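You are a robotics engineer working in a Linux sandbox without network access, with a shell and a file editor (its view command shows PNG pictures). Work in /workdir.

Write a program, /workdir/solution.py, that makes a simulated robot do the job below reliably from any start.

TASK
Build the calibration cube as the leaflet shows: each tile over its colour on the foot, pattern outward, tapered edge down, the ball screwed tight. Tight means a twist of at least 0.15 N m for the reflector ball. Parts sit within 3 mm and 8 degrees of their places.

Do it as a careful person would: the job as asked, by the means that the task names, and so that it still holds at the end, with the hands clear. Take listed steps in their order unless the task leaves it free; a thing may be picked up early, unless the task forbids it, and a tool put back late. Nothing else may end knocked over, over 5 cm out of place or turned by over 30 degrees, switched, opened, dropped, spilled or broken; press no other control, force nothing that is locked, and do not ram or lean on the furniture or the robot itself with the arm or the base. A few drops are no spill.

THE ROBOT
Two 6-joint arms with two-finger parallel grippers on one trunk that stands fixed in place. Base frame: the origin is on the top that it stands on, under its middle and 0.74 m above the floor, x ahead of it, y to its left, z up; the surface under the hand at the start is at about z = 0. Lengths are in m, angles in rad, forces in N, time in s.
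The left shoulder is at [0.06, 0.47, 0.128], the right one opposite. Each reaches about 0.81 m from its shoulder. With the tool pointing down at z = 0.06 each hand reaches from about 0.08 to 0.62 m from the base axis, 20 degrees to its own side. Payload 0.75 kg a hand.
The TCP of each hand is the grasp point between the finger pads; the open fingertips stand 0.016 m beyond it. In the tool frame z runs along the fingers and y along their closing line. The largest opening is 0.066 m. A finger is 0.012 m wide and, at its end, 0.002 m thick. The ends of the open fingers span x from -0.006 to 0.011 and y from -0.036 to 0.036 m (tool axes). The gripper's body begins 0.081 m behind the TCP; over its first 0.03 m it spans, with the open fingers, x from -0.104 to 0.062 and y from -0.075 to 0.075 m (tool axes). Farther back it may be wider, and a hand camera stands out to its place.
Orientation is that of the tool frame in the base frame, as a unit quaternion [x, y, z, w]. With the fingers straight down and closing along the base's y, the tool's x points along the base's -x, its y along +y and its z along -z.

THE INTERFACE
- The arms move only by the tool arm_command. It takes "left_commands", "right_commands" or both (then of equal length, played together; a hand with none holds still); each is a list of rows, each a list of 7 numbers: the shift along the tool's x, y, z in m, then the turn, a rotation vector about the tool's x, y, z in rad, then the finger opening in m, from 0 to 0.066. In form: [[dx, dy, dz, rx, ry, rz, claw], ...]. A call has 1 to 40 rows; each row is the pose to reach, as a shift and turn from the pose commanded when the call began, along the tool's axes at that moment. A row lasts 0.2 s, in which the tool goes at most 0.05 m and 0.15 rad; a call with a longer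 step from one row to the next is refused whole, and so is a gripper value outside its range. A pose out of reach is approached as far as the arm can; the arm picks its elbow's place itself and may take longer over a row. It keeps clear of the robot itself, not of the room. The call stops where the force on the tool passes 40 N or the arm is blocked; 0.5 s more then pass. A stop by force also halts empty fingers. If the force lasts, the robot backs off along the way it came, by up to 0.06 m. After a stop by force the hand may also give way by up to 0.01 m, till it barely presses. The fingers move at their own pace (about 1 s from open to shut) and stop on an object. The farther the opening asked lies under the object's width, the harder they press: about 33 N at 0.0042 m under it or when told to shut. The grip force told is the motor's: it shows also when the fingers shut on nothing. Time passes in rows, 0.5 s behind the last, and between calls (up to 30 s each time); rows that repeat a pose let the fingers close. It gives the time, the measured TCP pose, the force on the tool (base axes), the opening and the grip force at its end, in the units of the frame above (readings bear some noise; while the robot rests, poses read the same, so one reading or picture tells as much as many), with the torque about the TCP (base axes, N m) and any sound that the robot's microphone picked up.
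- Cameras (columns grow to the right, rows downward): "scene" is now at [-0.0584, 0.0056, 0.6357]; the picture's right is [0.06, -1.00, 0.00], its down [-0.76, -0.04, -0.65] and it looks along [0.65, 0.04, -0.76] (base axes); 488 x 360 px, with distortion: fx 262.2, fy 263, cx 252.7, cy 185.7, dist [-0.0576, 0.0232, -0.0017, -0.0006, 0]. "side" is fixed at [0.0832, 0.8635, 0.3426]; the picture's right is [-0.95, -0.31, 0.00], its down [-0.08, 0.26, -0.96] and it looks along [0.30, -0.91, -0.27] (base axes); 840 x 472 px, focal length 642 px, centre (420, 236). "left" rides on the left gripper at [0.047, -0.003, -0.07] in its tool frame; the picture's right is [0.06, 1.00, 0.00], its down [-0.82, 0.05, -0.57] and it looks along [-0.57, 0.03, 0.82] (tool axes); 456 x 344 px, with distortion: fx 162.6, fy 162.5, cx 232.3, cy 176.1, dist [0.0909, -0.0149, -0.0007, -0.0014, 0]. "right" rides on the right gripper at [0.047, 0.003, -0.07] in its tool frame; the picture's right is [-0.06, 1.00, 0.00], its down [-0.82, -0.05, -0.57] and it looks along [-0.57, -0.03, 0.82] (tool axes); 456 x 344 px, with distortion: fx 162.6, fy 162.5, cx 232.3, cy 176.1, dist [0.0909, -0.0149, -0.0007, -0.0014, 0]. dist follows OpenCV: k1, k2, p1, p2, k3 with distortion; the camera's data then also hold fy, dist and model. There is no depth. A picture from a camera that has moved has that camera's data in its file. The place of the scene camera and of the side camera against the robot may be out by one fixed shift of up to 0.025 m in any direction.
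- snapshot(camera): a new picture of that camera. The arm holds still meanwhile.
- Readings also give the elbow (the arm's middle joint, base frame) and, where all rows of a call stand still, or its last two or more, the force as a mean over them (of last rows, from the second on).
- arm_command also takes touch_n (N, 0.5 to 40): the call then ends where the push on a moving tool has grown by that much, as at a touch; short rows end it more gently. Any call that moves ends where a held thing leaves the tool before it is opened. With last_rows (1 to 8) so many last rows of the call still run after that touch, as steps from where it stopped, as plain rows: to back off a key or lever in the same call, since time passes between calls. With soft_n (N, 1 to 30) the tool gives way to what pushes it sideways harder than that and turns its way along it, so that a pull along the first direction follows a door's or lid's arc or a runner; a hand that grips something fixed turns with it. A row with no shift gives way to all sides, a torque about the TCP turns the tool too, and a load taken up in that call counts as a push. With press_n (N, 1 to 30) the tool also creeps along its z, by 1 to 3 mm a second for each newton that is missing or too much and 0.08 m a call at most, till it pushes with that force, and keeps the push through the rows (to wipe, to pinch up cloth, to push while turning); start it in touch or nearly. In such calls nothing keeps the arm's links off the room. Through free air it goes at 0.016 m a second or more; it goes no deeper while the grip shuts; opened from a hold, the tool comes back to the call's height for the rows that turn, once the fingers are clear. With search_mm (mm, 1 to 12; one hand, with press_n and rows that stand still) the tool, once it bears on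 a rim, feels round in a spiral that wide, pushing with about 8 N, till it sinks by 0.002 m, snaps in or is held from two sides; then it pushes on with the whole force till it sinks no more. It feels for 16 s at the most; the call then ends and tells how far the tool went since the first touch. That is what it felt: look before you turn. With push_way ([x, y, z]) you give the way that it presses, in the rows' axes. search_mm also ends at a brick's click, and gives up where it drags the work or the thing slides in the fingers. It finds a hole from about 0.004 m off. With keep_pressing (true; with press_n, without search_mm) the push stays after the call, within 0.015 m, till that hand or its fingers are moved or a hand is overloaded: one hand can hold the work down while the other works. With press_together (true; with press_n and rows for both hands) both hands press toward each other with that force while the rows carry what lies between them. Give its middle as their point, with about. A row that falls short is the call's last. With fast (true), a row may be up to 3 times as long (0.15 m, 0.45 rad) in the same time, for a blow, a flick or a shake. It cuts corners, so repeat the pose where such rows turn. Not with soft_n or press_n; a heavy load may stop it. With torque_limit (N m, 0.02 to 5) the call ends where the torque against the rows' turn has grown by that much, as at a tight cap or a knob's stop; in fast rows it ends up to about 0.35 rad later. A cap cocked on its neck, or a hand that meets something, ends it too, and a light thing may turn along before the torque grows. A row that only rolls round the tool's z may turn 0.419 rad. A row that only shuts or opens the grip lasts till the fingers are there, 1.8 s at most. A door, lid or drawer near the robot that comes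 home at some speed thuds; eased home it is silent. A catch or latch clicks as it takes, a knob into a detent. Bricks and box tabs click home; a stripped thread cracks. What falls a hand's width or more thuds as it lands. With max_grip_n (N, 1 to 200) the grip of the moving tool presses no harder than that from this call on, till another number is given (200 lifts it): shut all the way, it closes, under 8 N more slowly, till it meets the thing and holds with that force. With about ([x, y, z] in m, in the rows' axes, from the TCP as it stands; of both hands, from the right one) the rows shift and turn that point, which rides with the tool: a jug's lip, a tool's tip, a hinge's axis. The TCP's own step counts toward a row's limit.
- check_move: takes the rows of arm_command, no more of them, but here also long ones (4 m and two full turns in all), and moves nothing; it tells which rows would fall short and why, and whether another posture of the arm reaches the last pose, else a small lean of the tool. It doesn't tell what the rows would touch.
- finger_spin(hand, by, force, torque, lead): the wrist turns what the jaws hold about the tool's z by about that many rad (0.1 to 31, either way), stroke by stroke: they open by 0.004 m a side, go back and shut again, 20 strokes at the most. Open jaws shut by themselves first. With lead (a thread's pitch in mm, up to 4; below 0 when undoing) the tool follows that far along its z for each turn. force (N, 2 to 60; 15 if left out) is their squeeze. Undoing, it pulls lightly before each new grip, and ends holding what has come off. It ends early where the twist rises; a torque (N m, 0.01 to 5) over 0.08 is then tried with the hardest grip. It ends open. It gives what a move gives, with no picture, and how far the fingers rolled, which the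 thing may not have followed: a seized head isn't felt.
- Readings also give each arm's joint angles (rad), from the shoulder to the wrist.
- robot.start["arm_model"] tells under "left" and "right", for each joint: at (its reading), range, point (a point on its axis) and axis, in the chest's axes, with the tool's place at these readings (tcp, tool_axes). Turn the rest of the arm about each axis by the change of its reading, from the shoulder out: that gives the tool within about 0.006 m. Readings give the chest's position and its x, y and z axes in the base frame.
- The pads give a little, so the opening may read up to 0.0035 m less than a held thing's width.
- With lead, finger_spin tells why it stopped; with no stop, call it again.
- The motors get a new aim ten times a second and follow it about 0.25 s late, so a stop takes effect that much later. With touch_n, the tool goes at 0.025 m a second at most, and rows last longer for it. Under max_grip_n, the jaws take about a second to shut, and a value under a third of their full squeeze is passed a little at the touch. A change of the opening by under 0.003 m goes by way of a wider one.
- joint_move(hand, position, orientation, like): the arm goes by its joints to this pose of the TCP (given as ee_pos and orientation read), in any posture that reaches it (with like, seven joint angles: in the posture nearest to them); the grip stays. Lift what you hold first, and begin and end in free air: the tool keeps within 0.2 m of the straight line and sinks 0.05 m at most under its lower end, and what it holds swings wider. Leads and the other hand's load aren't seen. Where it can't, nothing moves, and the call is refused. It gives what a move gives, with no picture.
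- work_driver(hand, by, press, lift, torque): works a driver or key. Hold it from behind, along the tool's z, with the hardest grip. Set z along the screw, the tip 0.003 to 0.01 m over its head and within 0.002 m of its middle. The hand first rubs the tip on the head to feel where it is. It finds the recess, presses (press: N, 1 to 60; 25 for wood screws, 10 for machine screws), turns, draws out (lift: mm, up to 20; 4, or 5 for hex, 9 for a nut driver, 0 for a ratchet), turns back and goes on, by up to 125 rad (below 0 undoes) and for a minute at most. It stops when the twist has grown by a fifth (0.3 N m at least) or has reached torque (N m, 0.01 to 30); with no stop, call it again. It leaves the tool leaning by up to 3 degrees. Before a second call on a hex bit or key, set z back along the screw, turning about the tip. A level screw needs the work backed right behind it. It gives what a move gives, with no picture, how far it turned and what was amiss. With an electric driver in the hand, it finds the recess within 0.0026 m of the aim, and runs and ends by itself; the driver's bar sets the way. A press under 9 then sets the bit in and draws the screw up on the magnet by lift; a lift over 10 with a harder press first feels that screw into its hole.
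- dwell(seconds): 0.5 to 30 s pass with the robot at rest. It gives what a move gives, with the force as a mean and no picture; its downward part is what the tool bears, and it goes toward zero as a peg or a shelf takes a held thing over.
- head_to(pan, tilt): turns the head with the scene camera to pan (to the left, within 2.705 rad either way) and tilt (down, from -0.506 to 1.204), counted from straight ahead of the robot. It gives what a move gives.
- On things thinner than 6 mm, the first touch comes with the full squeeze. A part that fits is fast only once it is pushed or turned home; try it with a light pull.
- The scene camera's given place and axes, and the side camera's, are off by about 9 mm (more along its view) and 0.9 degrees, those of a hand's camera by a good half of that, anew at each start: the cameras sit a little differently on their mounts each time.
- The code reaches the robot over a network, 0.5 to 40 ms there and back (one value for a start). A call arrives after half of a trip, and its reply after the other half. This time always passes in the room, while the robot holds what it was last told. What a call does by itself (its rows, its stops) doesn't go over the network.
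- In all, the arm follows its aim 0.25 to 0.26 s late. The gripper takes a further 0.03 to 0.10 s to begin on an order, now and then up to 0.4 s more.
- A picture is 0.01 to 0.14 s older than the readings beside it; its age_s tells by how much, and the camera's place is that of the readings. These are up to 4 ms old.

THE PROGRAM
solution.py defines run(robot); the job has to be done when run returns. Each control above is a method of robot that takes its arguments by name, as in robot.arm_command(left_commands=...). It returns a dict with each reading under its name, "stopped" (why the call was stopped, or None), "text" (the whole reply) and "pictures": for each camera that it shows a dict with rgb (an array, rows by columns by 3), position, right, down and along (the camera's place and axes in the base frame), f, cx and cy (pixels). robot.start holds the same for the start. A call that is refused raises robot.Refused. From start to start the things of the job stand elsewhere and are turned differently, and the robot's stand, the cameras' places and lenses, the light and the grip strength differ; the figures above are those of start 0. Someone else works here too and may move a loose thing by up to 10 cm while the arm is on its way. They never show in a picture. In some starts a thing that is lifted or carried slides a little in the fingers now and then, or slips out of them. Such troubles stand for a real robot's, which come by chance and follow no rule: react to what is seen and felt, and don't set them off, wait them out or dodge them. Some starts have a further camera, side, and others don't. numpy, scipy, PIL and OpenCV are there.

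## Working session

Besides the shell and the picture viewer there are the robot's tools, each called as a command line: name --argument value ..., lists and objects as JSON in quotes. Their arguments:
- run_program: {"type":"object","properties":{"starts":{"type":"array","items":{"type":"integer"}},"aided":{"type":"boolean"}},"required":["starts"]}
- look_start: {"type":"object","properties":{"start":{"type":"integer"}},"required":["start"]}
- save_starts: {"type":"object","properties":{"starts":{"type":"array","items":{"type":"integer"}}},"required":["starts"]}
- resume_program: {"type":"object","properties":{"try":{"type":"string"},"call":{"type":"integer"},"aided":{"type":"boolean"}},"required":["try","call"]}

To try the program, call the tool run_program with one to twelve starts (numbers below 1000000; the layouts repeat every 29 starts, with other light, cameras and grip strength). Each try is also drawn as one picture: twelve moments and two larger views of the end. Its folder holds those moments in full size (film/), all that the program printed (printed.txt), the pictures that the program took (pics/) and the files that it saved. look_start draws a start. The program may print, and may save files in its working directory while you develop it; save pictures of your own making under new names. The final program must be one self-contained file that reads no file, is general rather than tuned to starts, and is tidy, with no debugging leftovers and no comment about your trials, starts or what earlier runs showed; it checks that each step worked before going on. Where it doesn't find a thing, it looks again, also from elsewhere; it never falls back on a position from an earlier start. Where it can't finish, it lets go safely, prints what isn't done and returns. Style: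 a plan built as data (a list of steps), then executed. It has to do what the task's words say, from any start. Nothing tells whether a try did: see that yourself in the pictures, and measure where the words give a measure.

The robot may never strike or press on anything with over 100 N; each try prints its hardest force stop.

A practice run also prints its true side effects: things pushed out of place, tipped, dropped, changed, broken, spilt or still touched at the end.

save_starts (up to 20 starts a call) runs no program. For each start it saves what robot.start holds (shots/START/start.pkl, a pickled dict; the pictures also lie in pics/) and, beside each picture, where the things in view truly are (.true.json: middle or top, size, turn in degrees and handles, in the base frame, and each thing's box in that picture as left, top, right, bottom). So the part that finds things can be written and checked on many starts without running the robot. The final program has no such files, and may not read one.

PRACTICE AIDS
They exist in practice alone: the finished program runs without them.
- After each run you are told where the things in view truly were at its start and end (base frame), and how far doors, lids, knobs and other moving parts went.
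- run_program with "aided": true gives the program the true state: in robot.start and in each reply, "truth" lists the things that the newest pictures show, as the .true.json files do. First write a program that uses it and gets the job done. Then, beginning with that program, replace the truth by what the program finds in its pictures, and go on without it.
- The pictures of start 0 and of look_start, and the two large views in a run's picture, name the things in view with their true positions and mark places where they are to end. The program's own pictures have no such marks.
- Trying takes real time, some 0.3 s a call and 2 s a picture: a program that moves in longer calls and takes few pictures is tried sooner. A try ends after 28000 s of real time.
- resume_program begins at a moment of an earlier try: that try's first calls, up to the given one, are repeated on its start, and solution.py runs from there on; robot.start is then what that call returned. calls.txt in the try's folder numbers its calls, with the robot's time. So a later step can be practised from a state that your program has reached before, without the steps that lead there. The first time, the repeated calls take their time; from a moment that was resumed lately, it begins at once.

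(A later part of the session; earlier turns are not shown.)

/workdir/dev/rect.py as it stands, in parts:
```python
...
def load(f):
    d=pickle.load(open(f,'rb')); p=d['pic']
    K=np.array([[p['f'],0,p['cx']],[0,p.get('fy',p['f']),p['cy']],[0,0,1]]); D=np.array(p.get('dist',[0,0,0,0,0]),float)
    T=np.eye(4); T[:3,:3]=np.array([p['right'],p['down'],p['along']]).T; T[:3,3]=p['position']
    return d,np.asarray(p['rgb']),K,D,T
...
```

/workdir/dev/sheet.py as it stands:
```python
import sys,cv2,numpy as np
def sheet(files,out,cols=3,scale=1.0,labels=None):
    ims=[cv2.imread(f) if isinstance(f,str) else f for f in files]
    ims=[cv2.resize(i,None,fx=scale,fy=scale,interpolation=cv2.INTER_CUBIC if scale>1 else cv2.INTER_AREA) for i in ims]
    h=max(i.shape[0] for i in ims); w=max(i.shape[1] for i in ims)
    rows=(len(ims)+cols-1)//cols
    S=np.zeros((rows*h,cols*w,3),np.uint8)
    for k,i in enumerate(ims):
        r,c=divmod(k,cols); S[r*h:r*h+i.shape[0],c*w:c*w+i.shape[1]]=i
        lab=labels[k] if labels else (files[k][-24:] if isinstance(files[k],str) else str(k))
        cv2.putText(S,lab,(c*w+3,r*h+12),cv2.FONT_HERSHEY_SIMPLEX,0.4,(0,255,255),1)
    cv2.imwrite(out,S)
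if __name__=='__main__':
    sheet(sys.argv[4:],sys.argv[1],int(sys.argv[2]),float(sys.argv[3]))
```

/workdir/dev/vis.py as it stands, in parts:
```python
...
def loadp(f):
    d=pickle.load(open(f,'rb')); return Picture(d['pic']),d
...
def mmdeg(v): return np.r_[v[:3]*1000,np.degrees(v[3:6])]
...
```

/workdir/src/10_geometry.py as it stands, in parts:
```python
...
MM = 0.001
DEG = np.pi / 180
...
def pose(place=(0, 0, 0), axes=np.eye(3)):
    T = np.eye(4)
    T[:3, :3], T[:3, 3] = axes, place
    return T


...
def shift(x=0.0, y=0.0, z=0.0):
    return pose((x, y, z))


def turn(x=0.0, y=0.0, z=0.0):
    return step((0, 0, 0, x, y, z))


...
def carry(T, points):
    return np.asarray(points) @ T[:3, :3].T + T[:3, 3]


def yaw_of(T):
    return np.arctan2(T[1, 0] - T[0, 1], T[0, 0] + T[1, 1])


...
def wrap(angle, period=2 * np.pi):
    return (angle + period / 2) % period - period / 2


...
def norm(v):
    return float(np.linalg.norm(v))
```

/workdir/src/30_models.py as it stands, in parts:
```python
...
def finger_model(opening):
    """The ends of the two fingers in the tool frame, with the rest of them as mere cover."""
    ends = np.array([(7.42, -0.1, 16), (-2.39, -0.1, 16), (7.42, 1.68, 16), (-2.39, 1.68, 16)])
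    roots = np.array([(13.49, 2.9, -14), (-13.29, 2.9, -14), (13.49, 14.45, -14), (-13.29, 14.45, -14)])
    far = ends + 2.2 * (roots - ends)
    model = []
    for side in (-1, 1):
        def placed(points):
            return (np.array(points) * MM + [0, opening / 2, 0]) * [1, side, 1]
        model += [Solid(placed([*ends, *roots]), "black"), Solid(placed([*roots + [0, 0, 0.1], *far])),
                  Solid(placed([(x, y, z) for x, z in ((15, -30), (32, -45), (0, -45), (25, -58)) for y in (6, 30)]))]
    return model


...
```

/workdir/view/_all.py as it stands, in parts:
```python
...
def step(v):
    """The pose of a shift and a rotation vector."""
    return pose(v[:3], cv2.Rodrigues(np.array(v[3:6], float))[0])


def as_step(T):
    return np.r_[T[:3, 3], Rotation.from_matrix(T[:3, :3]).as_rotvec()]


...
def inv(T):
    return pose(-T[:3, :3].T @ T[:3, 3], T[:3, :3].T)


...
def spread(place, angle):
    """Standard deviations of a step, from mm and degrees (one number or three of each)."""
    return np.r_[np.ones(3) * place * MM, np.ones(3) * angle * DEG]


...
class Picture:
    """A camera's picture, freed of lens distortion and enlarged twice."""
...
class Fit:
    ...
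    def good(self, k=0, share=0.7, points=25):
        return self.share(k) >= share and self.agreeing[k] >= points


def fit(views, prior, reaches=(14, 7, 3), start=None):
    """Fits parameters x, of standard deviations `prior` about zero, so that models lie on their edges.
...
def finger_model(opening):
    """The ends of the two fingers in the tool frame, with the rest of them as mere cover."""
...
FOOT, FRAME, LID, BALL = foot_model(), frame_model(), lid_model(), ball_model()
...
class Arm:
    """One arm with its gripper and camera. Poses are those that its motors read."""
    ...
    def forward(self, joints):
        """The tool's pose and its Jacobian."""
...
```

```bash
cd /workdir && cat > dev/m_kin.py <<'E'
import sys; sys.path.insert(0,'dev')
from vis import *
from scipy.optimize import least_squares
class Rb: pass
out={}
for st in (1,2,3):
  for side in ('right','left'):
    rows=[]; rb=Rb(); rb.start=pickle.load(open(f'shots/{st}/start.pkl','rb')); A=Arm(rb,side)
    for f in sorted(glob.glob(f'runs/009_start{st}/s*_kin_{side}.pkl')):
        pic,d=loadp(f); C=inv(d['tool']@d['mount']); fm=(finger_model(d['width']),inv(d['mount'])); F=d['F']
        r=fit(lambda x:[(pic,[(FOOT,C@F@step(x)),fm],1)],spread(12,3),(40,25,14,7,3))
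        true=F@inv(F@step(r.x))@d['tool']
        e=np.r_[true[:3,3]-d['tool'][:3,3],as_step(true@inv(d['tool']))[3:]]
        if r.good(): rows.append((d['joints'],d['tool'],true))
        print(st,side,d['joints'].round(2),mmdeg(e).round(2),r.agreeing,r.expected)
    out[st,side]=rows
pickle.dump(out,open('view/kin.pkl','wb'))
E
python3 dev/m_kin.py
```

```text
1 right [ 1.15  0.29  1.16 -0.01  1.71  1.15] [-7.17  3.85 -0.7   1.88  0.88  0.4 ] [284] [284]
1 right [1.15 0.27 1.37 0.   1.49 1.15] [-6.12  2.85 -0.8   1.95  1.08 -0.08] [342] [342]
1 right [1.15 0.27 1.38 0.   1.5  0.37] [-5.8   1.25 -0.59  2.11  1.3  -0.1 ] [358] [358]
1 right [ 1.15  0.27  1.37  0.    1.5  -0.42] [-4.77  1.05 -0.91  1.89  1.53 -0.09] [374] [374]
1 right [ 1.15  0.27  1.37 -0.    1.5  -1.21] [-3.53  1.62 -0.86  1.64  1.64 -0.04] [368] [368]
1 right [ 1.15  0.27  1.38  0.    1.49 -2.  ] [-3.21  2.87 -0.88  1.29  1.49 -0.1 ] [378] [379]
1 right [ 1.15  0.27  1.38  0.    1.5  -0.42] [-4.84  1.71 -0.6   1.74  1.54 -0.  ] [372] [372]
1 right [ 1.15  0.27  1.38 -0.    1.5   1.15] [-6.43  2.64 -0.88  2.02  0.97 -0.07] [343] [343]
1 right [ 1.15  0.27  1.38 -0.    1.5   1.94] [-6.18  3.63 -0.94  1.71  0.88 -0.01] [345] [345]
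1 right [1.15 0.27 1.38 0.   1.49 2.72] [-4.47  3.7  -0.77  1.66  1.09 -0.07] [352] [352]
1 right [ 1.15  0.28  1.16 -0.    1.7   2.72] [-5.36  4.52 -0.62  1.53  1.    0.46] [282] [282]
1 right [ 1.15  0.27  1.17 -0.    1.7  -0.42] [-5.95  1.14 -0.69  1.99  1.36  0.48] [299] [299]
1 right [ 1.05  0.    1.59  0.23  1.17 -0.57] [-2.32  2.26  2.    1.65  1.25 -0.13] [150] [150]
1 right [ 1.06  0.03  1.76  0.25  0.98 -0.62] [-1.98  0.81  1.5   1.74  1.05 -0.65] [213] [213]
1 right [ 1.05  0.06  1.86  0.28  0.86 -0.66] [-0.86 -0.28  1.32  1.82  0.89 -0.93] [256] [256]
1 right [ 1.05  0.11  1.91  0.31  0.76 -0.71] [-0.35 -1.04  1.27  1.95  0.6  -1.16] [303] [308]
1 right [ 1.05 -0.    1.6   0.23  1.17 -0.57] [-2.06  1.73  1.7   1.68  1.38 -0.15] [149] [149]
1 left [ 1.2   0.51  0.88  0.15  1.36 -0.37] [-7.5  -5.37  4.3   1.34 -1.66  1.59] [29] [175]
1 left [ 1.2   0.48  1.11  0.17  1.15 -0.41] [  1.69 -13.59   2.97   4.22  -0.96   2.69] [52] [222]
1 left [ 1.2   0.49  1.23  0.19  1.02 -0.44] [ -5.96 -12.86 -33.74  -4.66  -4.5    5.31] [77] [287]
1 left [ 1.2   0.51  1.29  0.19  0.94 -0.45] [-12.39 -12.99 -25.8   -3.33  -8.35   6.4 ] [98] [299]
1 left [ 1.2   0.51  0.88  0.16  1.36 -0.37] [10.7   1.32  7.99  0.41  2.95  4.02] [29] [165]
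2 right [ 1.2   0.49  0.84 -0.01  1.82  1.19] [ 1.53 -2.14 -1.29 -1.52 -1.66  0.73] [285] [285]
2 right [1.19 0.45 1.11 0.   1.59 1.19] [ 2.66 -1.69 -1.86 -1.56 -1.62  1.18] [354] [354]
2 right [1.19 0.44 1.11 0.   1.59 0.41] [ 3.15 -2.26 -1.3  -1.62 -1.41  1.14] [338] [338]
2 right [ 1.19  0.44  1.11  0.    1.59 -0.38] [ 4.24 -3.24 -1.41 -1.54 -1.4   1.27] [330] [330]
2 right [ 1.19  0.45  1.11 -0.    1.59 -1.16] [ 5.59 -2.07 -1.46 -1.78 -1.12  1.17] [330] [330]
2 right [ 1.19  0.44  1.11  0.    1.59 -1.95] [ 5.43 -1.14 -1.65 -2.12 -1.28  1.24] [325] [325]
2 right [ 1.2   0.44  1.1  -0.    1.59 -0.38] [ 5.12 -2.78 -1.5  -1.84 -0.96  1.18] [334] [334]
2 right [1.19 0.44 1.12 0.   1.59 1.19] [ 3.67 -1.13 -1.59 -1.81 -1.27  1.18] [353] [353]
2 right [1.19 0.44 1.11 0.   1.59 1.98] [ 3.08 -0.62 -1.42 -1.86 -1.59  1.26] [348] [348]
2 right [1.19 0.44 1.11 0.   1.59 2.76] [ 4.64  0.15 -1.49 -2.06 -1.36  1.25] [345] [345]
2 right [1.19 0.48 0.85 0.   1.81 2.76] [ 3.81  1.74 -1.78 -2.17 -1.46  0.81] [281] [281]
2 right [ 1.19  0.48  0.85  0.    1.82 -0.38] [ 4.05 -4.   -1.49 -1.39 -1.11  0.77] [270] [270]
2 right [ 1.11  0.14  1.4   0.2   1.2  -0.49] [ 3.03 -2.42 -4.51 -1.85 -1.55  1.44] [185] [185]
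2 right [ 1.11  0.17  1.58  0.23  1.01 -0.55] [ 3.39 -2.29 -4.74 -1.79 -1.25  1.82] [231] [234]
2 right [ 1.11  0.2   1.67  0.24  0.89 -0.58] [ 2.15 -2.69 -4.49 -1.68 -1.3   1.99] [289] [295]
2 right [ 1.12  0.23  1.73  0.26  0.81 -0.61] [ 1.38 -2.21 -4.55 -1.72 -1.18  2.09] [370] [380]
2 right [ 1.12  0.15  1.4   0.2   1.2  -0.49] [ 3.02 -1.82 -4.69 -1.97 -1.51  1.39] [185] [185]
2 left [ 1.23  0.65  0.77 -0.    1.73  1.23] [ 4.23  2.71 -0.28  1.94 -2.02  0.51] [382] [382]
2 left [1.22 0.64 0.78 0.   1.72 0.44] [ 4.34  4.15  0.43  1.95 -1.82  0.52] [361] [362]
2 left [ 1.22  0.64  0.77 -0.    1.73 -0.35] [ 5.4   4.58  0.29  1.9  -1.47  0.6 ] [343] [343]
2 left [ 1.22  0.64  0.78 -0.    1.72 -1.13] [ 6.13  4.31  0.42  2.01 -1.34  0.57] [331] [331]
2 left [ 1.22  0.64  0.78 -0.    1.73 -1.92] [ 6.89  2.66  0.06  2.36 -1.32  0.53] [341] [341]
2 left [ 1.22  0.64  0.77  0.    1.73 -0.35] [ 5.6   4.46 -0.02  1.74 -1.53  0.56] [339] [339]
2 left [ 1.22  0.64  0.78 -0.    1.72  1.23] [ 3.86  3.74  0.29  1.88 -1.92  0.5 ] [378] [378]
2 left [1.23 0.65 0.77 0.   1.73 2.01] [ 4.57  2.06  0.16  2.22 -2.02  0.54] [361] [361]
2 left [ 1.22  0.65  0.77 -0.    1.73  2.79] [ 4.97  1.87  0.28  2.41 -1.86  0.52] [372] [373]
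2 left [ 1.16  0.29  1.19  0.18  1.26 -0.44] [ 3.99  4.45 -3.56  2.02 -1.28 -0.  ] [184] [184]
2 left [ 1.16  0.3   1.39  0.19  1.05 -0.47] [ 3.06  5.2  -3.46  1.86 -1.17 -0.55] [234] [234]
2 left [ 1.16  0.32  1.49  0.21  0.94 -0.51] [ 2.5   4.99 -3.71  1.79 -1.07 -0.82] [283] [290]
2 left [ 1.16  0.36  1.54  0.23  0.85 -0.53] [ 1.96  4.64 -3.59  1.65 -1.   -1.08] [361] [371]
2 left [ 1.16  0.3   1.19  0.18  1.26 -0.44] [ 3.44  5.46 -3.7   1.74 -1.3   0.06] [187] [187]
3 right [1.05 0.38 1.02 0.   1.75 1.05] [ 0.33 -3.12 -0.81 -1.46 -0.63 -1.93] [300] [300]
3 right [ 1.05  0.35  1.26 -0.    1.54  1.06] [ 1.48 -2.82 -0.82 -1.45 -0.41 -1.71] [371] [371]
3 right [1.05 0.35 1.25 0.   1.54 0.26] [ 1.62 -4.43 -0.61 -1.24 -0.27 -1.81] [365] [365]
3 right [ 1.05  0.35  1.25 -0.    1.54 -0.52] [ 3.27 -4.75 -0.89 -1.37  0.23 -1.7 ] [354] [354]
3 right [ 1.05  0.35  1.26 -0.    1.53 -1.31] [ 3.88 -4.08 -0.5  -1.7   0.19 -1.83] [351] [351]
3 right [ 1.05  0.35  1.26 -0.    1.54 -2.09] [ 4.19 -3.26 -0.58 -1.89  0.11 -1.83] [358] [358]
3 right [ 1.05  0.35  1.26 -0.    1.54 -0.52] [ 2.91 -4.72 -0.58 -1.32  0.1  -1.7 ] [354] [354]
3 right [1.05 0.35 1.26 0.   1.54 1.05] [ 1.44 -3.19 -0.47 -1.39 -0.38 -1.78] [371] [371]
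3 right [ 1.05  0.35  1.25 -0.    1.54  1.84] [ 1.35 -1.99 -0.46 -1.78 -0.6  -1.76] [374] [374]
3 right [1.05 0.35 1.25 0.   1.54 2.62] [ 2.73 -1.65 -0.89 -2.   -0.5  -1.76] [382] [382]
3 right [1.05 0.37 1.03 0.   1.75 2.62] [ 2.67 -1.75 -0.28 -1.93 -0.36 -1.95] [306] [306]
3 right [ 1.05  0.37  1.02  0.    1.75 -0.52] [ 2.91 -5.89 -0.86 -1.14  0.19 -1.92] [286] [286]
3 right [ 0.94  0.09  1.48  0.26  1.22 -0.67] [ 3.94 -4.94 -3.77 -1.23  1.53 -0.93] [179] [179]
3 right [ 0.94  0.11  1.65  0.29  1.04 -0.74] [ 1.36 -4.17 -3.73 -1.21  1.22 -0.81] [236] [236]
3 right [ 0.94  0.15  1.74  0.31  0.92 -0.78] [ 1.33 -3.59 -3.37 -1.1   1.29 -0.68] [282] [285]
3 right [ 0.94  0.18  1.81  0.34  0.83 -0.82] [ 0.71 -2.8  -3.55 -1.34  1.28 -0.66] [323] [331]
3 right [ 0.94  0.09  1.48  0.27  1.22 -0.67] [ 3.88 -4.32 -3.81 -1.32  1.58 -0.89] [179] [179]
3 left [ 1.11  0.63  0.67  0.19  1.46 -0.44] [ 3.38  1.03 -8.56  2.62 -3.31 -0.04] [185] [185]
3 left [ 1.11  0.56  0.97  0.21  1.22 -0.5 ] [ 0.84  1.   -8.79  3.02 -3.85 -1.04] [234] [234]
3 left [ 1.11  0.57  1.09  0.21  1.1  -0.52] [ 0.97  1.23 -8.7   2.91 -3.6  -1.69] [279] [286]
3 left [ 1.11  0.59  1.16  0.22  1.01 -0.55] [-0.12  1.38 -8.49  2.83 -3.61 -2.02] [324] [332]
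3 left [ 1.11  0.62  0.66  0.19  1.47 -0.44] [ 2.52 -0.06 -8.75  2.95 -3.38 -0.02] [182] [182]
```

```bash
cd /workdir && cat > dev/m_kin2.py <<'E'
import sys; sys.path.insert(0,'dev')
from vis import *
from scipy.optimize import least_squares
class Rb: pass
D=pickle.load(open('view/kin.pkl','rb'))
for (st,side),rows in D.items():
    if len(rows)<8: continue
    rb=Rb(); rb.start=pickle.load(open(f'shots/{st}/start.pkl','rb')); A=Arm(rb,side)
    def res(x):
        o=[]
        for q,tool,true in rows:
            T=step(np.r_[x[12:15],0,0,0])@A.forward(q+x[:6])[0]@step(np.r_[x[6:8],0,x[8:10],0]); e=as_step(inv(true)@T); o+=[e[:3]*1000,np.degrees(e[3:])*3]
        return np.r_[np.concatenate(o),x[:6]/0.05*.3,x[10:12],x[12:15]/0.005*.3]
    s=least_squares(res,np.zeros(15)); e=s.fun[:len(rows)*6].reshape(-1,6); e[:,3:]/=3
    print(st,side,'dq deg',np.degrees(s.x[:6]).round(2),'tool',s.x[6:8]*1000,np.degrees(s.x[8:10]),'base',s.x[12:]*1000,'rms',e.std(0))
E
python3 dev/m_kin2.py; python3 dev/sheet.py view/a.png 3 1.2 runs/009_start1/s*left.png
```

```text
1 right dq deg [-0.28  0.78 -0.2   1.84 -1.6  -0.42] tool [ 1.567 -0.143] [-0.267 -0.185] base [-3.878 -5.365  3.936] rms [0.45  0.535 0.246 0.11  0.144 0.059]
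2 right dq deg [ 0.32  0.33 -0.28 -1.95  1.18 -0.93] tool [ 1.717 -0.124] [-0.165 -0.182] base [ 1.469  2.867 -0.371] rms [0.582 0.404 0.166 0.114 0.137 0.06 ]
2 left dq deg [ 0.33 -0.28  0.59 -2.32  1.11  0.46] tool [ 1.366 -0.036] [ 0.181 -0.32 ] base [ 2.44  -3.819  0.559] rms [0.251 0.39  0.314 0.066 0.087 0.054]
3 right dq deg [ 0.72  0.35 -0.53 -0.93  1.58  2.48] tool [ 1.801 -0.233] [-0.282 -0.324] base [ 6.714 -1.59  -0.836] rms [0.424 0.617 0.223 0.136 0.098 0.046]
```

View /workdir/view/a.png

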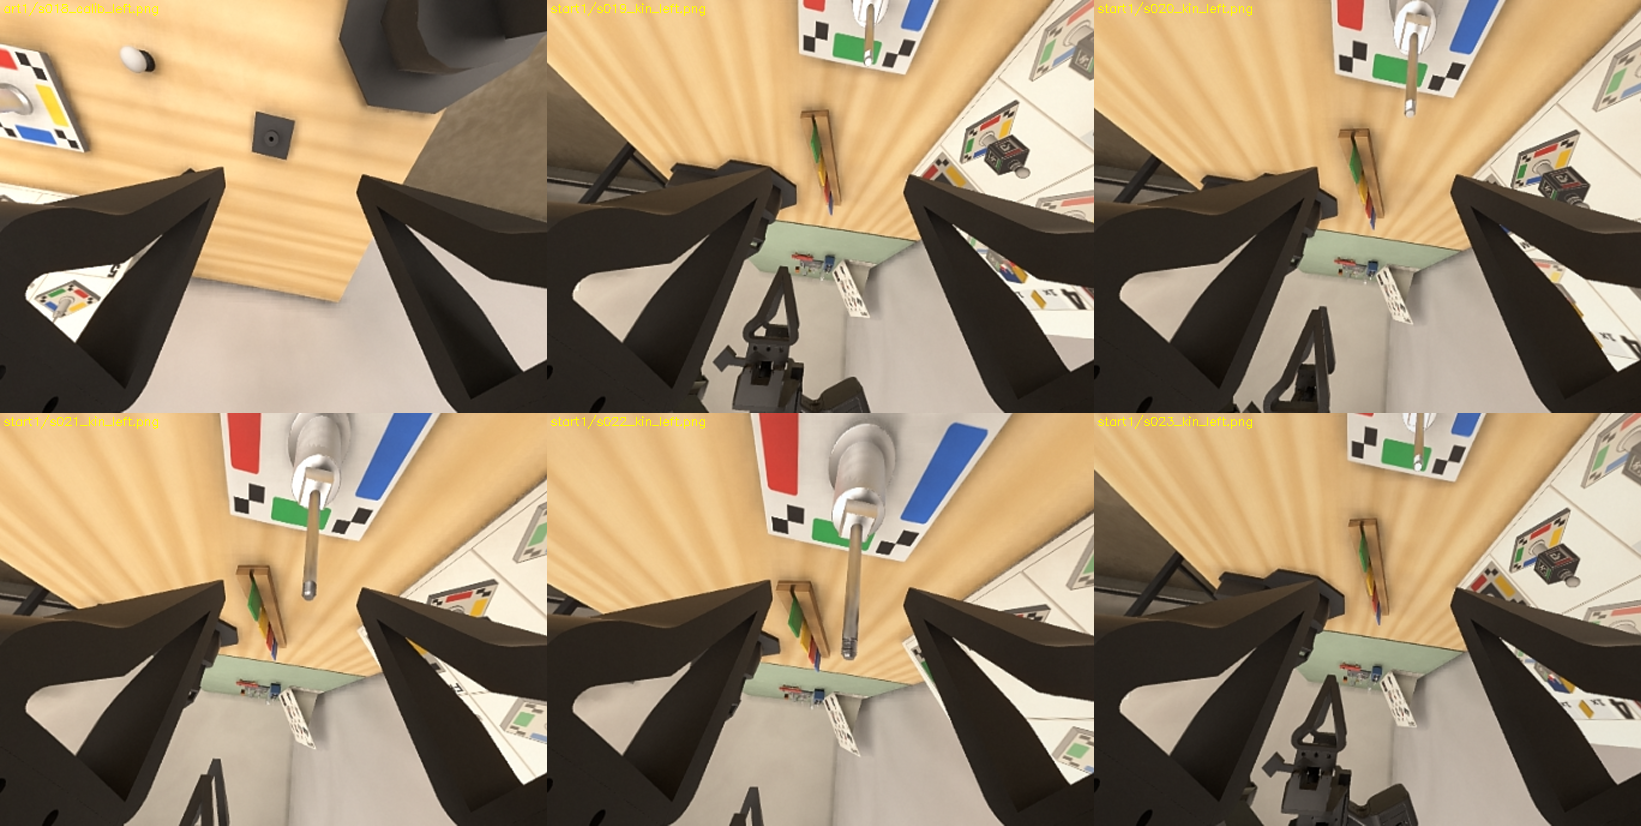

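```bash
cd /workdir && cat dev/layouts.py && python3 dev/layouts.py | head -70
```

```text
import json,glob,pickle,numpy as np
for s in range(40):
    T={}
    for f in glob.glob(f'shots/{s}/pics/*.true.json'):
        for t in json.load(open(f))['things']: T[t['name']]=t
    st=pickle.load(open(f'shots/{s}/start.pkl','rb'))
    o=f"{s:2d} "
    for n in ['target foot','cube frame','cube lid','reflector ball','tile holder','calibration cube leaflet']:
        t=T.get(n)
        o+=f"{n.split()[-1][:4]}({t['centre'][0]:.2f},{t['centre'][1]:+.2f},{t['yaw']:4.0f}) " if t else n+' none '
    o+=' '+''.join(c[0] for c in sorted(['red','green','blue','yellow'],key=lambda c:T[c+' marker tile']['centre'][1]))
    o+=' '+' '.join(f"{T[c+' marker tile']['yaw']:.0f}" for c in ['red','green','blue','yellow'])
    o+=' side' if 'side' in st['pictures'] else ''
    print(o)
 0 foot(0.29,+0.08, -90) fram(0.41,+0.25, 109) lid(0.19,+0.25, 110) ball(0.29,+0.40, 178) hold(0.25,-0.21,-118) leaf(0.53,-0.04, -97)  bryg -118 -118 -118 -118 side
 1 foot(0.24,-0.07, -90) fram(0.34,+0.17, 143) lid(0.22,+0.30, -93) ball(0.16,+0.12,  57) hold(0.23,-0.34, -75) leaf(0.50,-0.13, -90)  bryg -75 -75 -75 -75 side
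 2 foot(0.24,-0.02, -90) fram(0.20,+0.13,-122) lid(0.31,+0.21,-124) ball(0.06,+0.21,-106) hold(0.20,-0.28, -71) leaf(0.49,-0.15, -90)  bryg -71 -71 -71 -71 side
 3 foot(0.29,-0.07, -90) fram(0.24,+0.26, -70) lid(0.36,+0.05,   1) ball(0.31,+0.20,-164) hold(0.25,-0.37,-116) leaf(0.55,-0.08, -89)  bryg -116 -116 -116 -116 side
 4 foot(0.34,-0.07, -90) fram(0.30,+0.11,-167) lid(0.17,+0.20, -41) ball(0.36,+0.23, 111) hold(0.30,-0.30, -95) leaf(0.59,+0.02, -91)  bryg -95 -95 -95 -95 side
 5 foot(0.34,-0.07, -90) fram(0.36,+0.23, 140) lid(0.15,-0.04,  41) ball(0.27,+0.04,  21) hold(0.25,-0.29,-116) leaf(0.54,-0.05, -88)  bryg -116 -116 -116 -116 side
 6 foot(0.29,+0.08, -90) fram(0.32,+0.30, -47) lid(0.36,-0.10, 160) ball(0.22,+0.26,  61) hold(0.22,-0.20, -62) leaf(0.55,+0.08, -89)  bryg -62 -62 -62 -62 side
 7 foot(0.29,-0.02, -90) fram(0.29,+0.18, 178) lid(0.31,-0.15,-104) ball(0.13,+0.23, 134) hold(0.23,-0.29, -93) leaf(0.55,-0.01, -89)  bryg -93 -93 -93 -93 side
 8 foot(0.34,-0.02, -90) fram(0.20,+0.06, 105) lid(0.44,+0.20, 108) ball(0.37,+0.23,-113) hold(0.29,-0.26, -62) leaf(0.56,-0.11,-101)  bryg -62 -62 -62 -62 side
 9 foot(0.24,-0.02, -90) fram(0.18,+0.26,  33) lid(0.22,+0.16,  85) ball(0.10,+0.03, 131) hold(0.25,-0.30, -97) leaf(0.48,-0.07, -95)  bryg -97 -97 -97 -97 side
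10 foot(0.29,-0.07, -90) fram(0.24,+0.12,-131) lid(0.20,+0.23,   3) ball(0.35,+0.20, 107) hold(0.21,-0.33, -77) leaf(0.53,-0.11, -98)  bryg -77 -77 -77 -77 side
11 foot(0.29,+0.03, -90) fram(0.24,+0.30, -92) lid(0.27,+0.21,-119) ball(0.35,+0.24, -70) hold(0.21,-0.23, -85) leaf(0.53,+0.13, -89)  bryg -85 -85 -85 -85 side
12 foot(0.34,+0.03, -90) fram(0.39,+0.16, -80) lid(0.37,-0.12, 102) ball(0.29,+0.17, -13) hold(0.26,-0.25, -97) leaf(0.60,+0.05, -90)  bryg -97 -97 -97 -97 side
13 foot(0.29,-0.02, -90) fram(0.25,+0.10, -19) lid(0.13,-0.01, -32) ball(0.30,+0.22,  62) hold(0.25,-0.27, -99) leaf(0.50,+0.04, -99)  bryg -99 -99 -99 -99 side
14 foot(0.19,+0.03, -90) fram(0.18,+0.24, 171) lid(-0.02,+0.15,-127) ball(0.10,+0.20,  72) hold(0.18,-0.25,-103) leaf(0.43,+0.02, -93)  bryg -103 -103 -103 -103 side
15 foot(0.24,-0.02, -90) fram(0.17,+0.15, -26) lid(0.43,+0.21, 133) ball(0.12,+0.01,  99) hold(0.26,-0.31,-106) leaf(0.46,-0.12, -98)  bryg -106 -106 -106 -106 side
16 foot(0.24,+0.08, -90) fram(0.08,+0.22,  38) lid(0.30,+0.25,-157) ball(0.21,+0.21,-125) hold(0.29,-0.17, -76) leaf(0.48,+0.08, -96)  bryg -76 -76 -76 -76 side
17 foot(0.34,-0.07, -90) fram(0.15,+0.08,  -9) lid(0.29,+0.23, 155) ball(0.36,+0.06,   3) hold(0.26,-0.31,-100) leaf(0.52,+0.04, -90)  bryg -100 -100 -100 -100 side
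18 foot(0.29,-0.07, -90) fram(0.27,+0.10,  85) lid(0.37,-0.21,  18) ball(0.30,+0.04,-153) hold(0.24,-0.34, -84) leaf(0.55,-0.09, -91)  bryg -84 -84 -84 -84 side
19 foot(0.29,+0.03, -90) fram(0.27,+0.30,-152) lid(0.14,+0.10,  92) ball(0.15,+0.19,  82) hold(0.24,-0.20, -93) leaf(0.52,+0.01, -89)  bryg -93 -93 -93 -93 side
20 foot(0.34,+0.03, -90) fram(0.32,+0.23, 168) lid(0.14,+0.06,  17) ball(0.40,+0.22, 120) hold(0.43,-0.23, -94) leaf(0.60,+0.02, -89)  bryg -94 -94 -94 -94 side
21 foot(0.19,-0.02, -90) fram(0.32,+0.22,-170) lid(0.15,+0.20,-173) ball(0.23,+0.09,-163) hold(0.17,-0.24, -62) leaf(0.44,-0.07, -85)  bryg -62 -62 -62 -62 side
22 foot(0.29,+0.03, -90) fram(0.23,+0.18,   7) lid(0.27,+0.29,  21) ball(0.41,+0.18, 174) hold(0.17,-0.22,-121) leaf(0.52,-0.08, -96)  bryg -121 -121 -121 -121 side
23 foot(0.34,-0.07, -90) fram(0.37,+0.13, 142) lid(0.26,-0.21,-138) ball(0.18,-0.02,  33) hold(0.40,-0.36, -80) leaf(0.58,-0.11, -91)  bryg -80 -80 -80 -80 side
24 foot(0.29,-0.02, -90) fram(0.10,-0.04, -96) lid(0.45,+0.24,  97) ball(0.27,+0.09, 135) hold(0.33,-0.24,-112) leaf(0.53,-0.05, -91)  bryg -112 -112 -112 -112 side
25 foot(0.24,+0.03, -90) fram(0.15,+0.19,-176) lid(0.28,+0.41, -15) ball(0.32,+0.13,-171) hold(0.26,-0.27,-108) leaf(0.48,-0.01, -86)  bryg -108 -108 -108 -108 side
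26 foot(0.34,+0.03, -90) fram(0.35,+0.26,-129) lid(0.12,+0.07, -68) ball(0.46,-0.04, 148) hold(0.32,-0.26, -75) leaf(0.60,-0.02, -88)  bryg -75 -75 -75 -75 side
27 foot(0.34,+0.03, -90) fram(0.37,+0.32, -97) lid(0.17,+0.02, 146) ball(0.25,+0.19,  39) hold(0.32,-0.26, -95) leaf(0.56,-0.04, -81)  bryg -95 -95 -95 -95 side
28 foot(0.29,+0.08, -90) fram(0.15,+0.07, 143) lid(0.25,+0.24, -54) ball(0.39,+0.37, -78) hold(0.22,-0.20, -79) leaf(0.51,+0.10, -83)  bryg -79 -79 -79 -79 side
29 foot(0.29,+0.08, -90) fram(0.41,+0.25, 109) lid(0.19,+0.25, 110) ball(0.29,+0.40, 178) hold(0.25,-0.21,-118) leaf(0.53,-0.04, -97)  bryg -118 -118 -118 -118 side
30 foot(0.24,-0.07, -90) fram(0.34,+0.17, 143) lid(0.22,+0.30, -93) ball(0.16,+0.12,  57) hold(0.23,-0.34, -75) leaf(0.50,-0.13, -90)  bryg -75 -75 -75 -75 side
31 foot(0.24,-0.02, -90) fram(0.20,+0.13,-122) lid(0.31,+0.21,-124) ball(0.06,+0.21,-106) hold(0.20,-0.28, -71) leaf(0.49,-0.15, -90)  bryg -71 -71 -71 -71 side
32 foot(0.29,-0.07, -90) fram(0.24,+0.26, -70) lid(0.36,+0.05,   1) ball(0.31,+0.20,-164) hold(0.25,-0.37,-116) leaf(0.55,-0.08, -89)  bryg -116 -116 -116 -116 side
33 foot(0.34,-0.07, -90) fram(0.30,+0.11,-167) lid(0.17,+0.20, -41) ball(0.36,+0.23, 111) hold(0.30,-0.30, -95) leaf(0.59,+0.02, -91)  bryg -95 -95 -95 -95 side
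34 foot(0.34,-0.07, -90) fram(0.36,+0.23, 140) lid(0.15,-0.04,  41) ball(0.27,+0.04,  21) hold(0.25,-0.29,-116) leaf(0.54,-0.05, -88)  bryg -116 -116 -116 -116 side
35 foot(0.29,+0.08, -90) fram(0.32,+0.30, -47) lid(0.36,-0.10, 160) ball(0.22,+0.26,  61) hold(0.22,-0.20, -62) leaf(0.55,+0.08, -89)  bryg -62 -62 -62 -62 side
36 foot(0.29,-0.02, -90) fram(0.29,+0.18, 178) lid(0.31,-0.15,-104) ball(0.13,+0.23, 134) hold(0.23,-0.29, -93) leaf(0.55,-0.01, -89)  bryg -93 -93 -93 -93 side
37 foot(0.34,-0.02, -90) fram(0.20,+0.06, 105) lid(0.44,+0.20, 108) ball(0.37,+0.23,-113) hold(0.29,-0.26, -62) leaf(0.56,-0.11,-101)  bryg -62 -62 -62 -62 side
38 foot(0.24,-0.02, -90) fram(0.18,+0.26,  33) lid(0.22,+0.16,  85) ball(0.10,+0.03, 131) hold(0.25,-0.30, -97) leaf(0.48,-0.07, -95)  bryg -97 -97 -97 -97 side
39 foot(0.29,-0.07, -90) fram(0.24,+0.12,-131) lid(0.20,+0.23,   3) ball(0.35,+0.20, 107) hold(0.21,-0.33, -77) leaf(0.53,-0.11, -98)  bryg -77 -77 -77 -77 side
```

```bash
cd /workdir && python3 - <<'E'
import sys; sys.path.insert(0,'dev')
from sheet import sheet
import pickle,numpy as np
ims=[];lab=[]
for s in range(29):
    d=pickle.load(open(f'shots/{s}/start.pkl','rb')); ims.append(np.asarray(d['pictures']['scene']['rgb'])[...,::-1].copy()); lab.append(str(s))
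sheet(ims[:15],'view/a.png',4,1.0,lab[:15]); sheet(ims[15:],'view/b.png',4,1.0,lab[15:])
E
```

```text
(no output)
```

View /workdir/view/a.png

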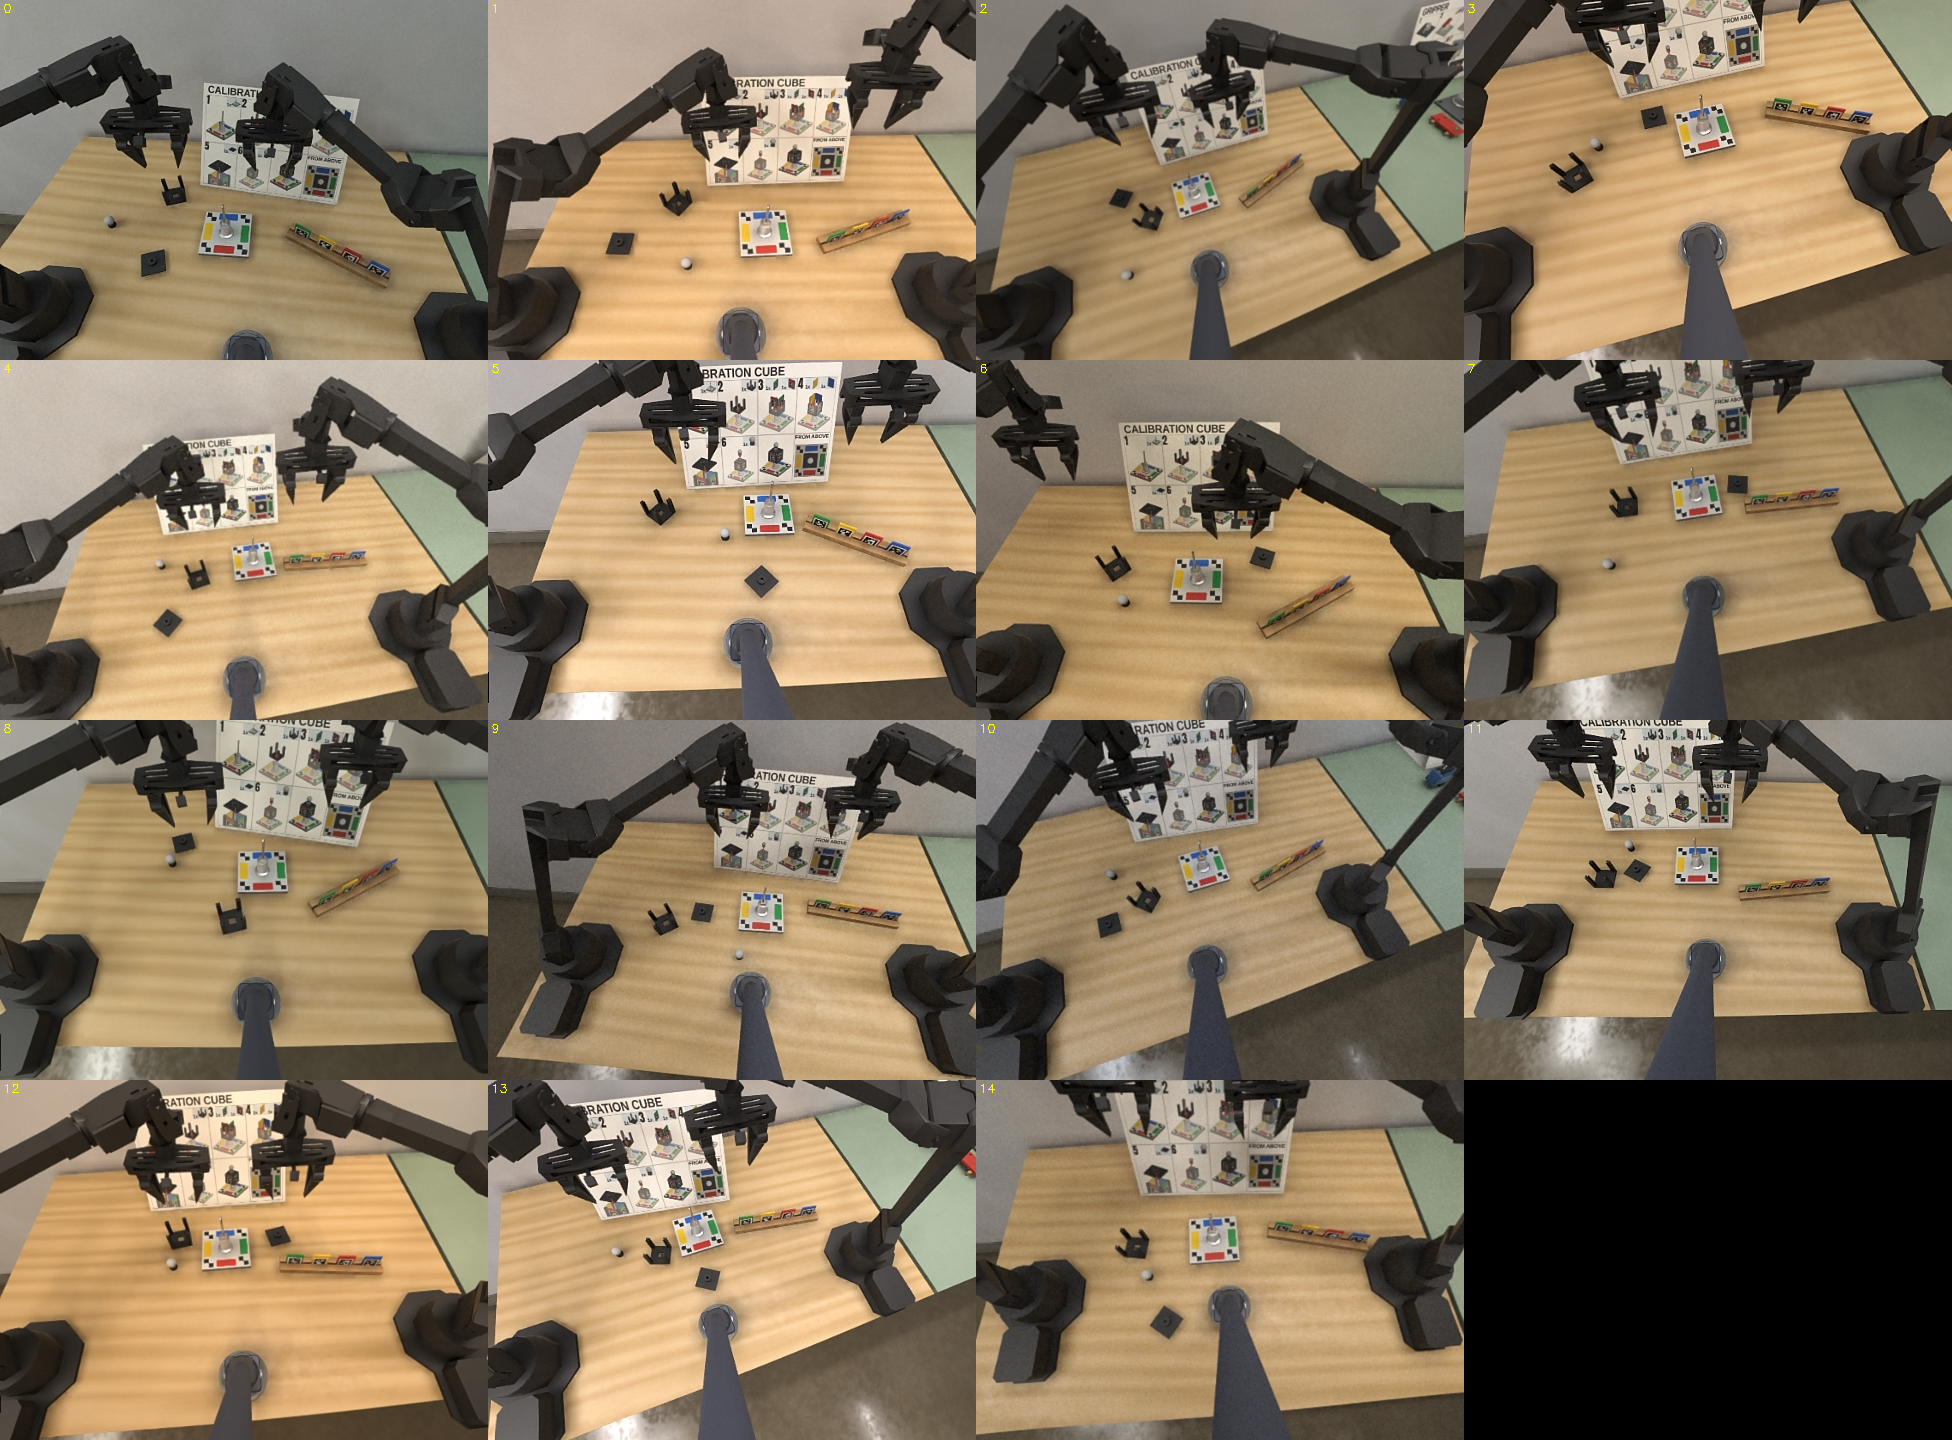

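```bash
cd /workdir && python3 - <<'E'
s=open('src/30_models.py').read()
s=s.replace('''    ends = np.array([(7.42, -0.1, 16), (-2.39, -0.1, 16), (7.42, 1.68, 16), (-2.39, 1.68, 16)])
    roots = np.array([(13.49, 2.9, -14), (-13.29, 2.9, -14), (13.49, 14.45, -14), (-13.29, 14.45, -14)])''',
'''    ends = np.array([(8.92, -0.1, 16), (-0.89, -0.1, 16), (8.92, 1.68, 16), (-0.89, 1.68, 16)])
    roots = np.array([(15.1, 2.9, -14), (-11.68, 2.9, -14), (15.1, 14.45, -14), (-11.68, 14.45, -14)])''').replace('((15, -30), (32, -45), (0, -45), (25, -58))','((17, -30), (34, -45), (2, -45), (27, -58))')
open('src/30_models.py','w').write(s)
E
cat > src/40_arm.py <<'E'


# ---------------------------------------------------------------- the arms

DOWN = turn(y=np.pi)                    # fingers straight down, camera on the robot's side
WIDE = 0.066
PAD = shift(0.004, 0, 0.014)            # where the fingertips pinch, in the tool frame
MOUNT = {"left": step(np.r_[np.array([48, -2.7, -70]) * MM, np.array([-28.08, -26.46, 83.6]) * DEG]),
         "right": step(np.r_[np.array([48, 2.7, -70]) * MM, np.array([-26.88, -28.55, 90.18]) * DEG])}
DEAD_BAND = np.array([3.5, 14, -8, 3, 3, 3]) * 1e-3       # of each joint, from its friction (rad)
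SHAKE = (1.3, 1.3, -1.15, -1.15, 1, 1, -0.9, -0.9, 0.8, 0.8, -0.65, -0.65, 0)
JOINTS = [0, 1, 3, 4, 5, 6]


class Trouble(Exception):
    """A step did not work."""


class Arm:
    """One arm with its gripper and camera. It learns from its pictures how far its readings are out."""

    def __init__(self, robot, side):
        self.robot, self.side = robot, side
        model = robot.start["arm_model"][side]
        chest = pose(robot.start["chest position"], np.array(robot.start["chest axes"]).T)
        self.zero, self.limits = np.array(model["at"])[JOINTS], np.array(model["range"])[JOINTS]
        self.points = carry(chest, model["point"])[JOINTS]
        self.axes = np.array(model["axis"])[JOINTS] @ chest[:3, :3].T
        self.axes /= np.linalg.norm(self.axes, axis=1)[:, None]
        self.home = chest @ pose(model["tcp"], Rotation.from_matrix(np.array(model["tool_axes"]).T).as_matrix())
        self.shoulder = self.points[1]
        self.mount = MOUNT[side]
        self.bias = np.zeros(9)         # an offset of each joint, then a shift of the whole arm
        self.doubt = np.diag(np.r_[np.array([0.7, 0.7, 0.7, 2.5, 2.5, 3]) * DEG, np.array([8, 8, 4]) * MM] ** 2)
        self.opening, self.held = WIDE, None
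        self.note(robot.start)
        self.aim, self.trust = self.joints, 0

    def forward(self, joints):
        """The tool's pose as the motors read it, and its Jacobian."""
        T, points, axes = np.eye(4), [], []
        for point, axis, angle in zip(self.points, self.axes, joints - self.zero):
            points.append(T[:3, :3] @ point + T[:3, 3])
            axes.append(T[:3, :3] @ axis)
            spin = cv2.Rodrigues(axis * angle)[0]
            T = T @ pose(point - spin @ point, spin)
        T = T @ self.home
        return T, np.vstack([np.cross(axes, T[:3, 3] - points).T, np.transpose(axes)])

    def tool_at(self, joints):
        return shift(*self.bias[6:]) @ self.forward(joints + self.bias[:6])[0]

    @property
    def tool(self):
        return self.tool_at(self.joints)

    @property
    def camera(self):
        return self.tool @ self.mount

    def learn(self, tool):
        """Takes in a sighting of the tool's true pose (a Kalman filter)."""
        self.doubt = self.doubt + np.diag(np.r_[np.full(6, 0.03 * DEG), np.full(3, 0.4 * MM)] ** 2)
        slopes = np.c_[self.forward(self.joints + self.bias[:6])[1], np.eye(6)[:, :3]]
        gain = self.doubt @ slopes.T @ np.linalg.inv(slopes @ self.doubt @ slopes.T + np.diag(spread(0.25, 0.12) ** 2))
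        self.bias = self.bias + gain @ gap(self.tool, tool)
        self.doubt = self.doubt - gain @ slopes @ self.doubt

    def solve(self, read, joints):
        """Joint angles near the given ones at which the motors read this pose, or None."""
        for _ in range(25):
            T, jacobian = self.forward(joints)
            miss = gap(T, read)
            if norm(miss) < 1e-6:
                return joints
            change = np.linalg.solve(jacobian.T @ jacobian + 1e-6 * np.eye(6), jacobian.T @ miss)
            joints = joints + change / max(1, 2 * np.abs(change).max())
        return None

    def posture(self, tool, near=None):
        """Elbow-up joint angles that truly give this tool pose, or None."""
        tool = shift(*-self.bias[6:]) @ tool
        wrist = carry(tool, (0, 0, -0.2)) - self.shoulder
        if not 0.15 < norm(wrist) < 0.608:
            return None
        if near is None:
            was = carry(self.home, (0, 0, -0.2)) - self.shoulder
            swing = wrap(np.arctan2(wrist[1], wrist[0]) - np.arctan2(was[1], was[0])) * np.sign(self.axes[0, 2])
            seed = np.array([self.zero[0] + swing, 0.2, 1.4, 0, 1.5, 0])
            seed[5] = as_step(inv(self.forward(seed)[0]) @ tool)[3:] @ self.home[:3, :3].T @ self.axes[5]
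        joints = self.solve(tool, seed if near is None else near + self.bias[:6])
        if joints is None:
            return None
        joints = joints - self.bias[:6]
        joints[5] = wrap(joints[5])
        inside = (joints > self.limits[:, 0] + 0.02) & (joints < self.limits[:, 1] - 0.02)
        return joints if inside.all() and abs(joints[3]) < 1.9 and joints[4] > 0.15 else None

    def line(self, joints, target):
        """Postures along a straight line of the tool, or None."""
        start = self.tool_at(joints)
        way = gap(start, target)
        count = int(max(norm(way[:3]) / 0.02, norm(way[3:]) / 0.2)) + 1
        path = []
        for part in np.outer(np.arange(1, count + 1) / count, way):
            joints = self.posture(pose(start[:3, 3] + part[:3], turn(*part[3:])[:3, :3] @ start[:3, :3]), joints)
            if joints is None:
                return None
            path.append(joints)
        return path

    def note(self, reply):
        side = self.side
        read = pose(reply[side + "_ee_pos"], Rotation.from_quat(reply[side + "_orientation"]).as_matrix())
        joints = np.array(reply[side + "_joint angles"])[JOINTS]
        solved = self.solve(read, joints)
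        self.joints = joints if solved is None else solved
        self.width, self.reply = reply[side + "_width"], reply

    def send(self, path, **options):
        """Runs the aim through these postures, one a row; tells why it stopped, if it did."""
        for first in range(0, len(path), 40):
            part, origin = path[first:first + 40], inv(self.forward(self.aim)[0])
            rows = [[*map(float, as_step(origin @ self.forward(joints)[0])), self.opening] for joints in part]
            self.note(self.robot.arm_command(**{self.side + "_commands": rows}, **options))
            if self.reply["stopped"]:
                self.aim, self.trust = self.joints, 0
                return self.reply["stopped"]
            self.aim = part[-1]
        return None

    def follow(self, postures, pace=0.03, settle=False, **options):
        """Moves through the postures. To settle, a dying shake of the aim works the joints' friction off."""
        path = []
        for start, end in zip([self.aim, *postures], postures):
            middle = (start + end) / 2
            speed = self.forward(middle)[1] @ (end - start)
            count = int(max(norm(speed[:3]) / pace, norm(speed[3:]) / 0.11, np.abs(end - start).max() / 0.11)) + 1
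            path += list(np.linspace(start, end, count + 1)[1:])
        if np.abs(path[-1] - self.joints).max() > 0.25:
            self.trust = min(self.trust, 1)
        stopped = self.send(path + [path[-1] + size * DEAD_BAND for size in SHAKE if settle], **options)
        if settle and not stopped and settle != "in touch":
            self.trust = min(self.trust + 1, 3)
            self.aim = self.aim + (self.joints - self.aim) / self.trust
        return stopped

    def go(self, target, **options):
        """Moves the tool along a straight line."""
        path = self.line(self.aim, target)
        if path is None:
            raise Trouble(f"the {self.side} arm cannot reach {target[:3, 3].round(3)}")
        return self.follow(path, **options)

    def grip(self, opening, **options):
        self.opening = float(np.clip(opening, 0, WIDE))
        self.send([self.aim], **options)

    def look(self):
        return Picture(self.robot.snapshot(camera=self.side)["pictures"][self.side])

    def fingers(self):
        return finger_model(self.width), inv(self.mount)
E
python3 - <<'E'
s=open('/workdir/src/10_geometry.py').read()
s=s.replace('''def yaw_of(T):''','''def gap(start, end):
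    """The shift and the turn, both in the base's axes, from one pose to another."""
    return np.r_[end[:3, 3] - start[:3, 3], cv2.Rodrigues(end[:3, :3] @ start[:3, :3].T)[0].ravel()]


def yaw_of(T):''')
open('/workdir/src/10_geometry.py','w').write(s)
E
python3 - <<'E'
import cv2,numpy as np
for a in (1e-3,1e-5,1e-6,1e-7): print(cv2.Rodrigues(cv2.Rodrigues(np.array([a,0,0.]))[0])[0].ravel())
E
```

```text
[0.001 0.    0.   ]
[0. 0. 0.]
[0. 0. 0.]
[0. 0. 0.]
```

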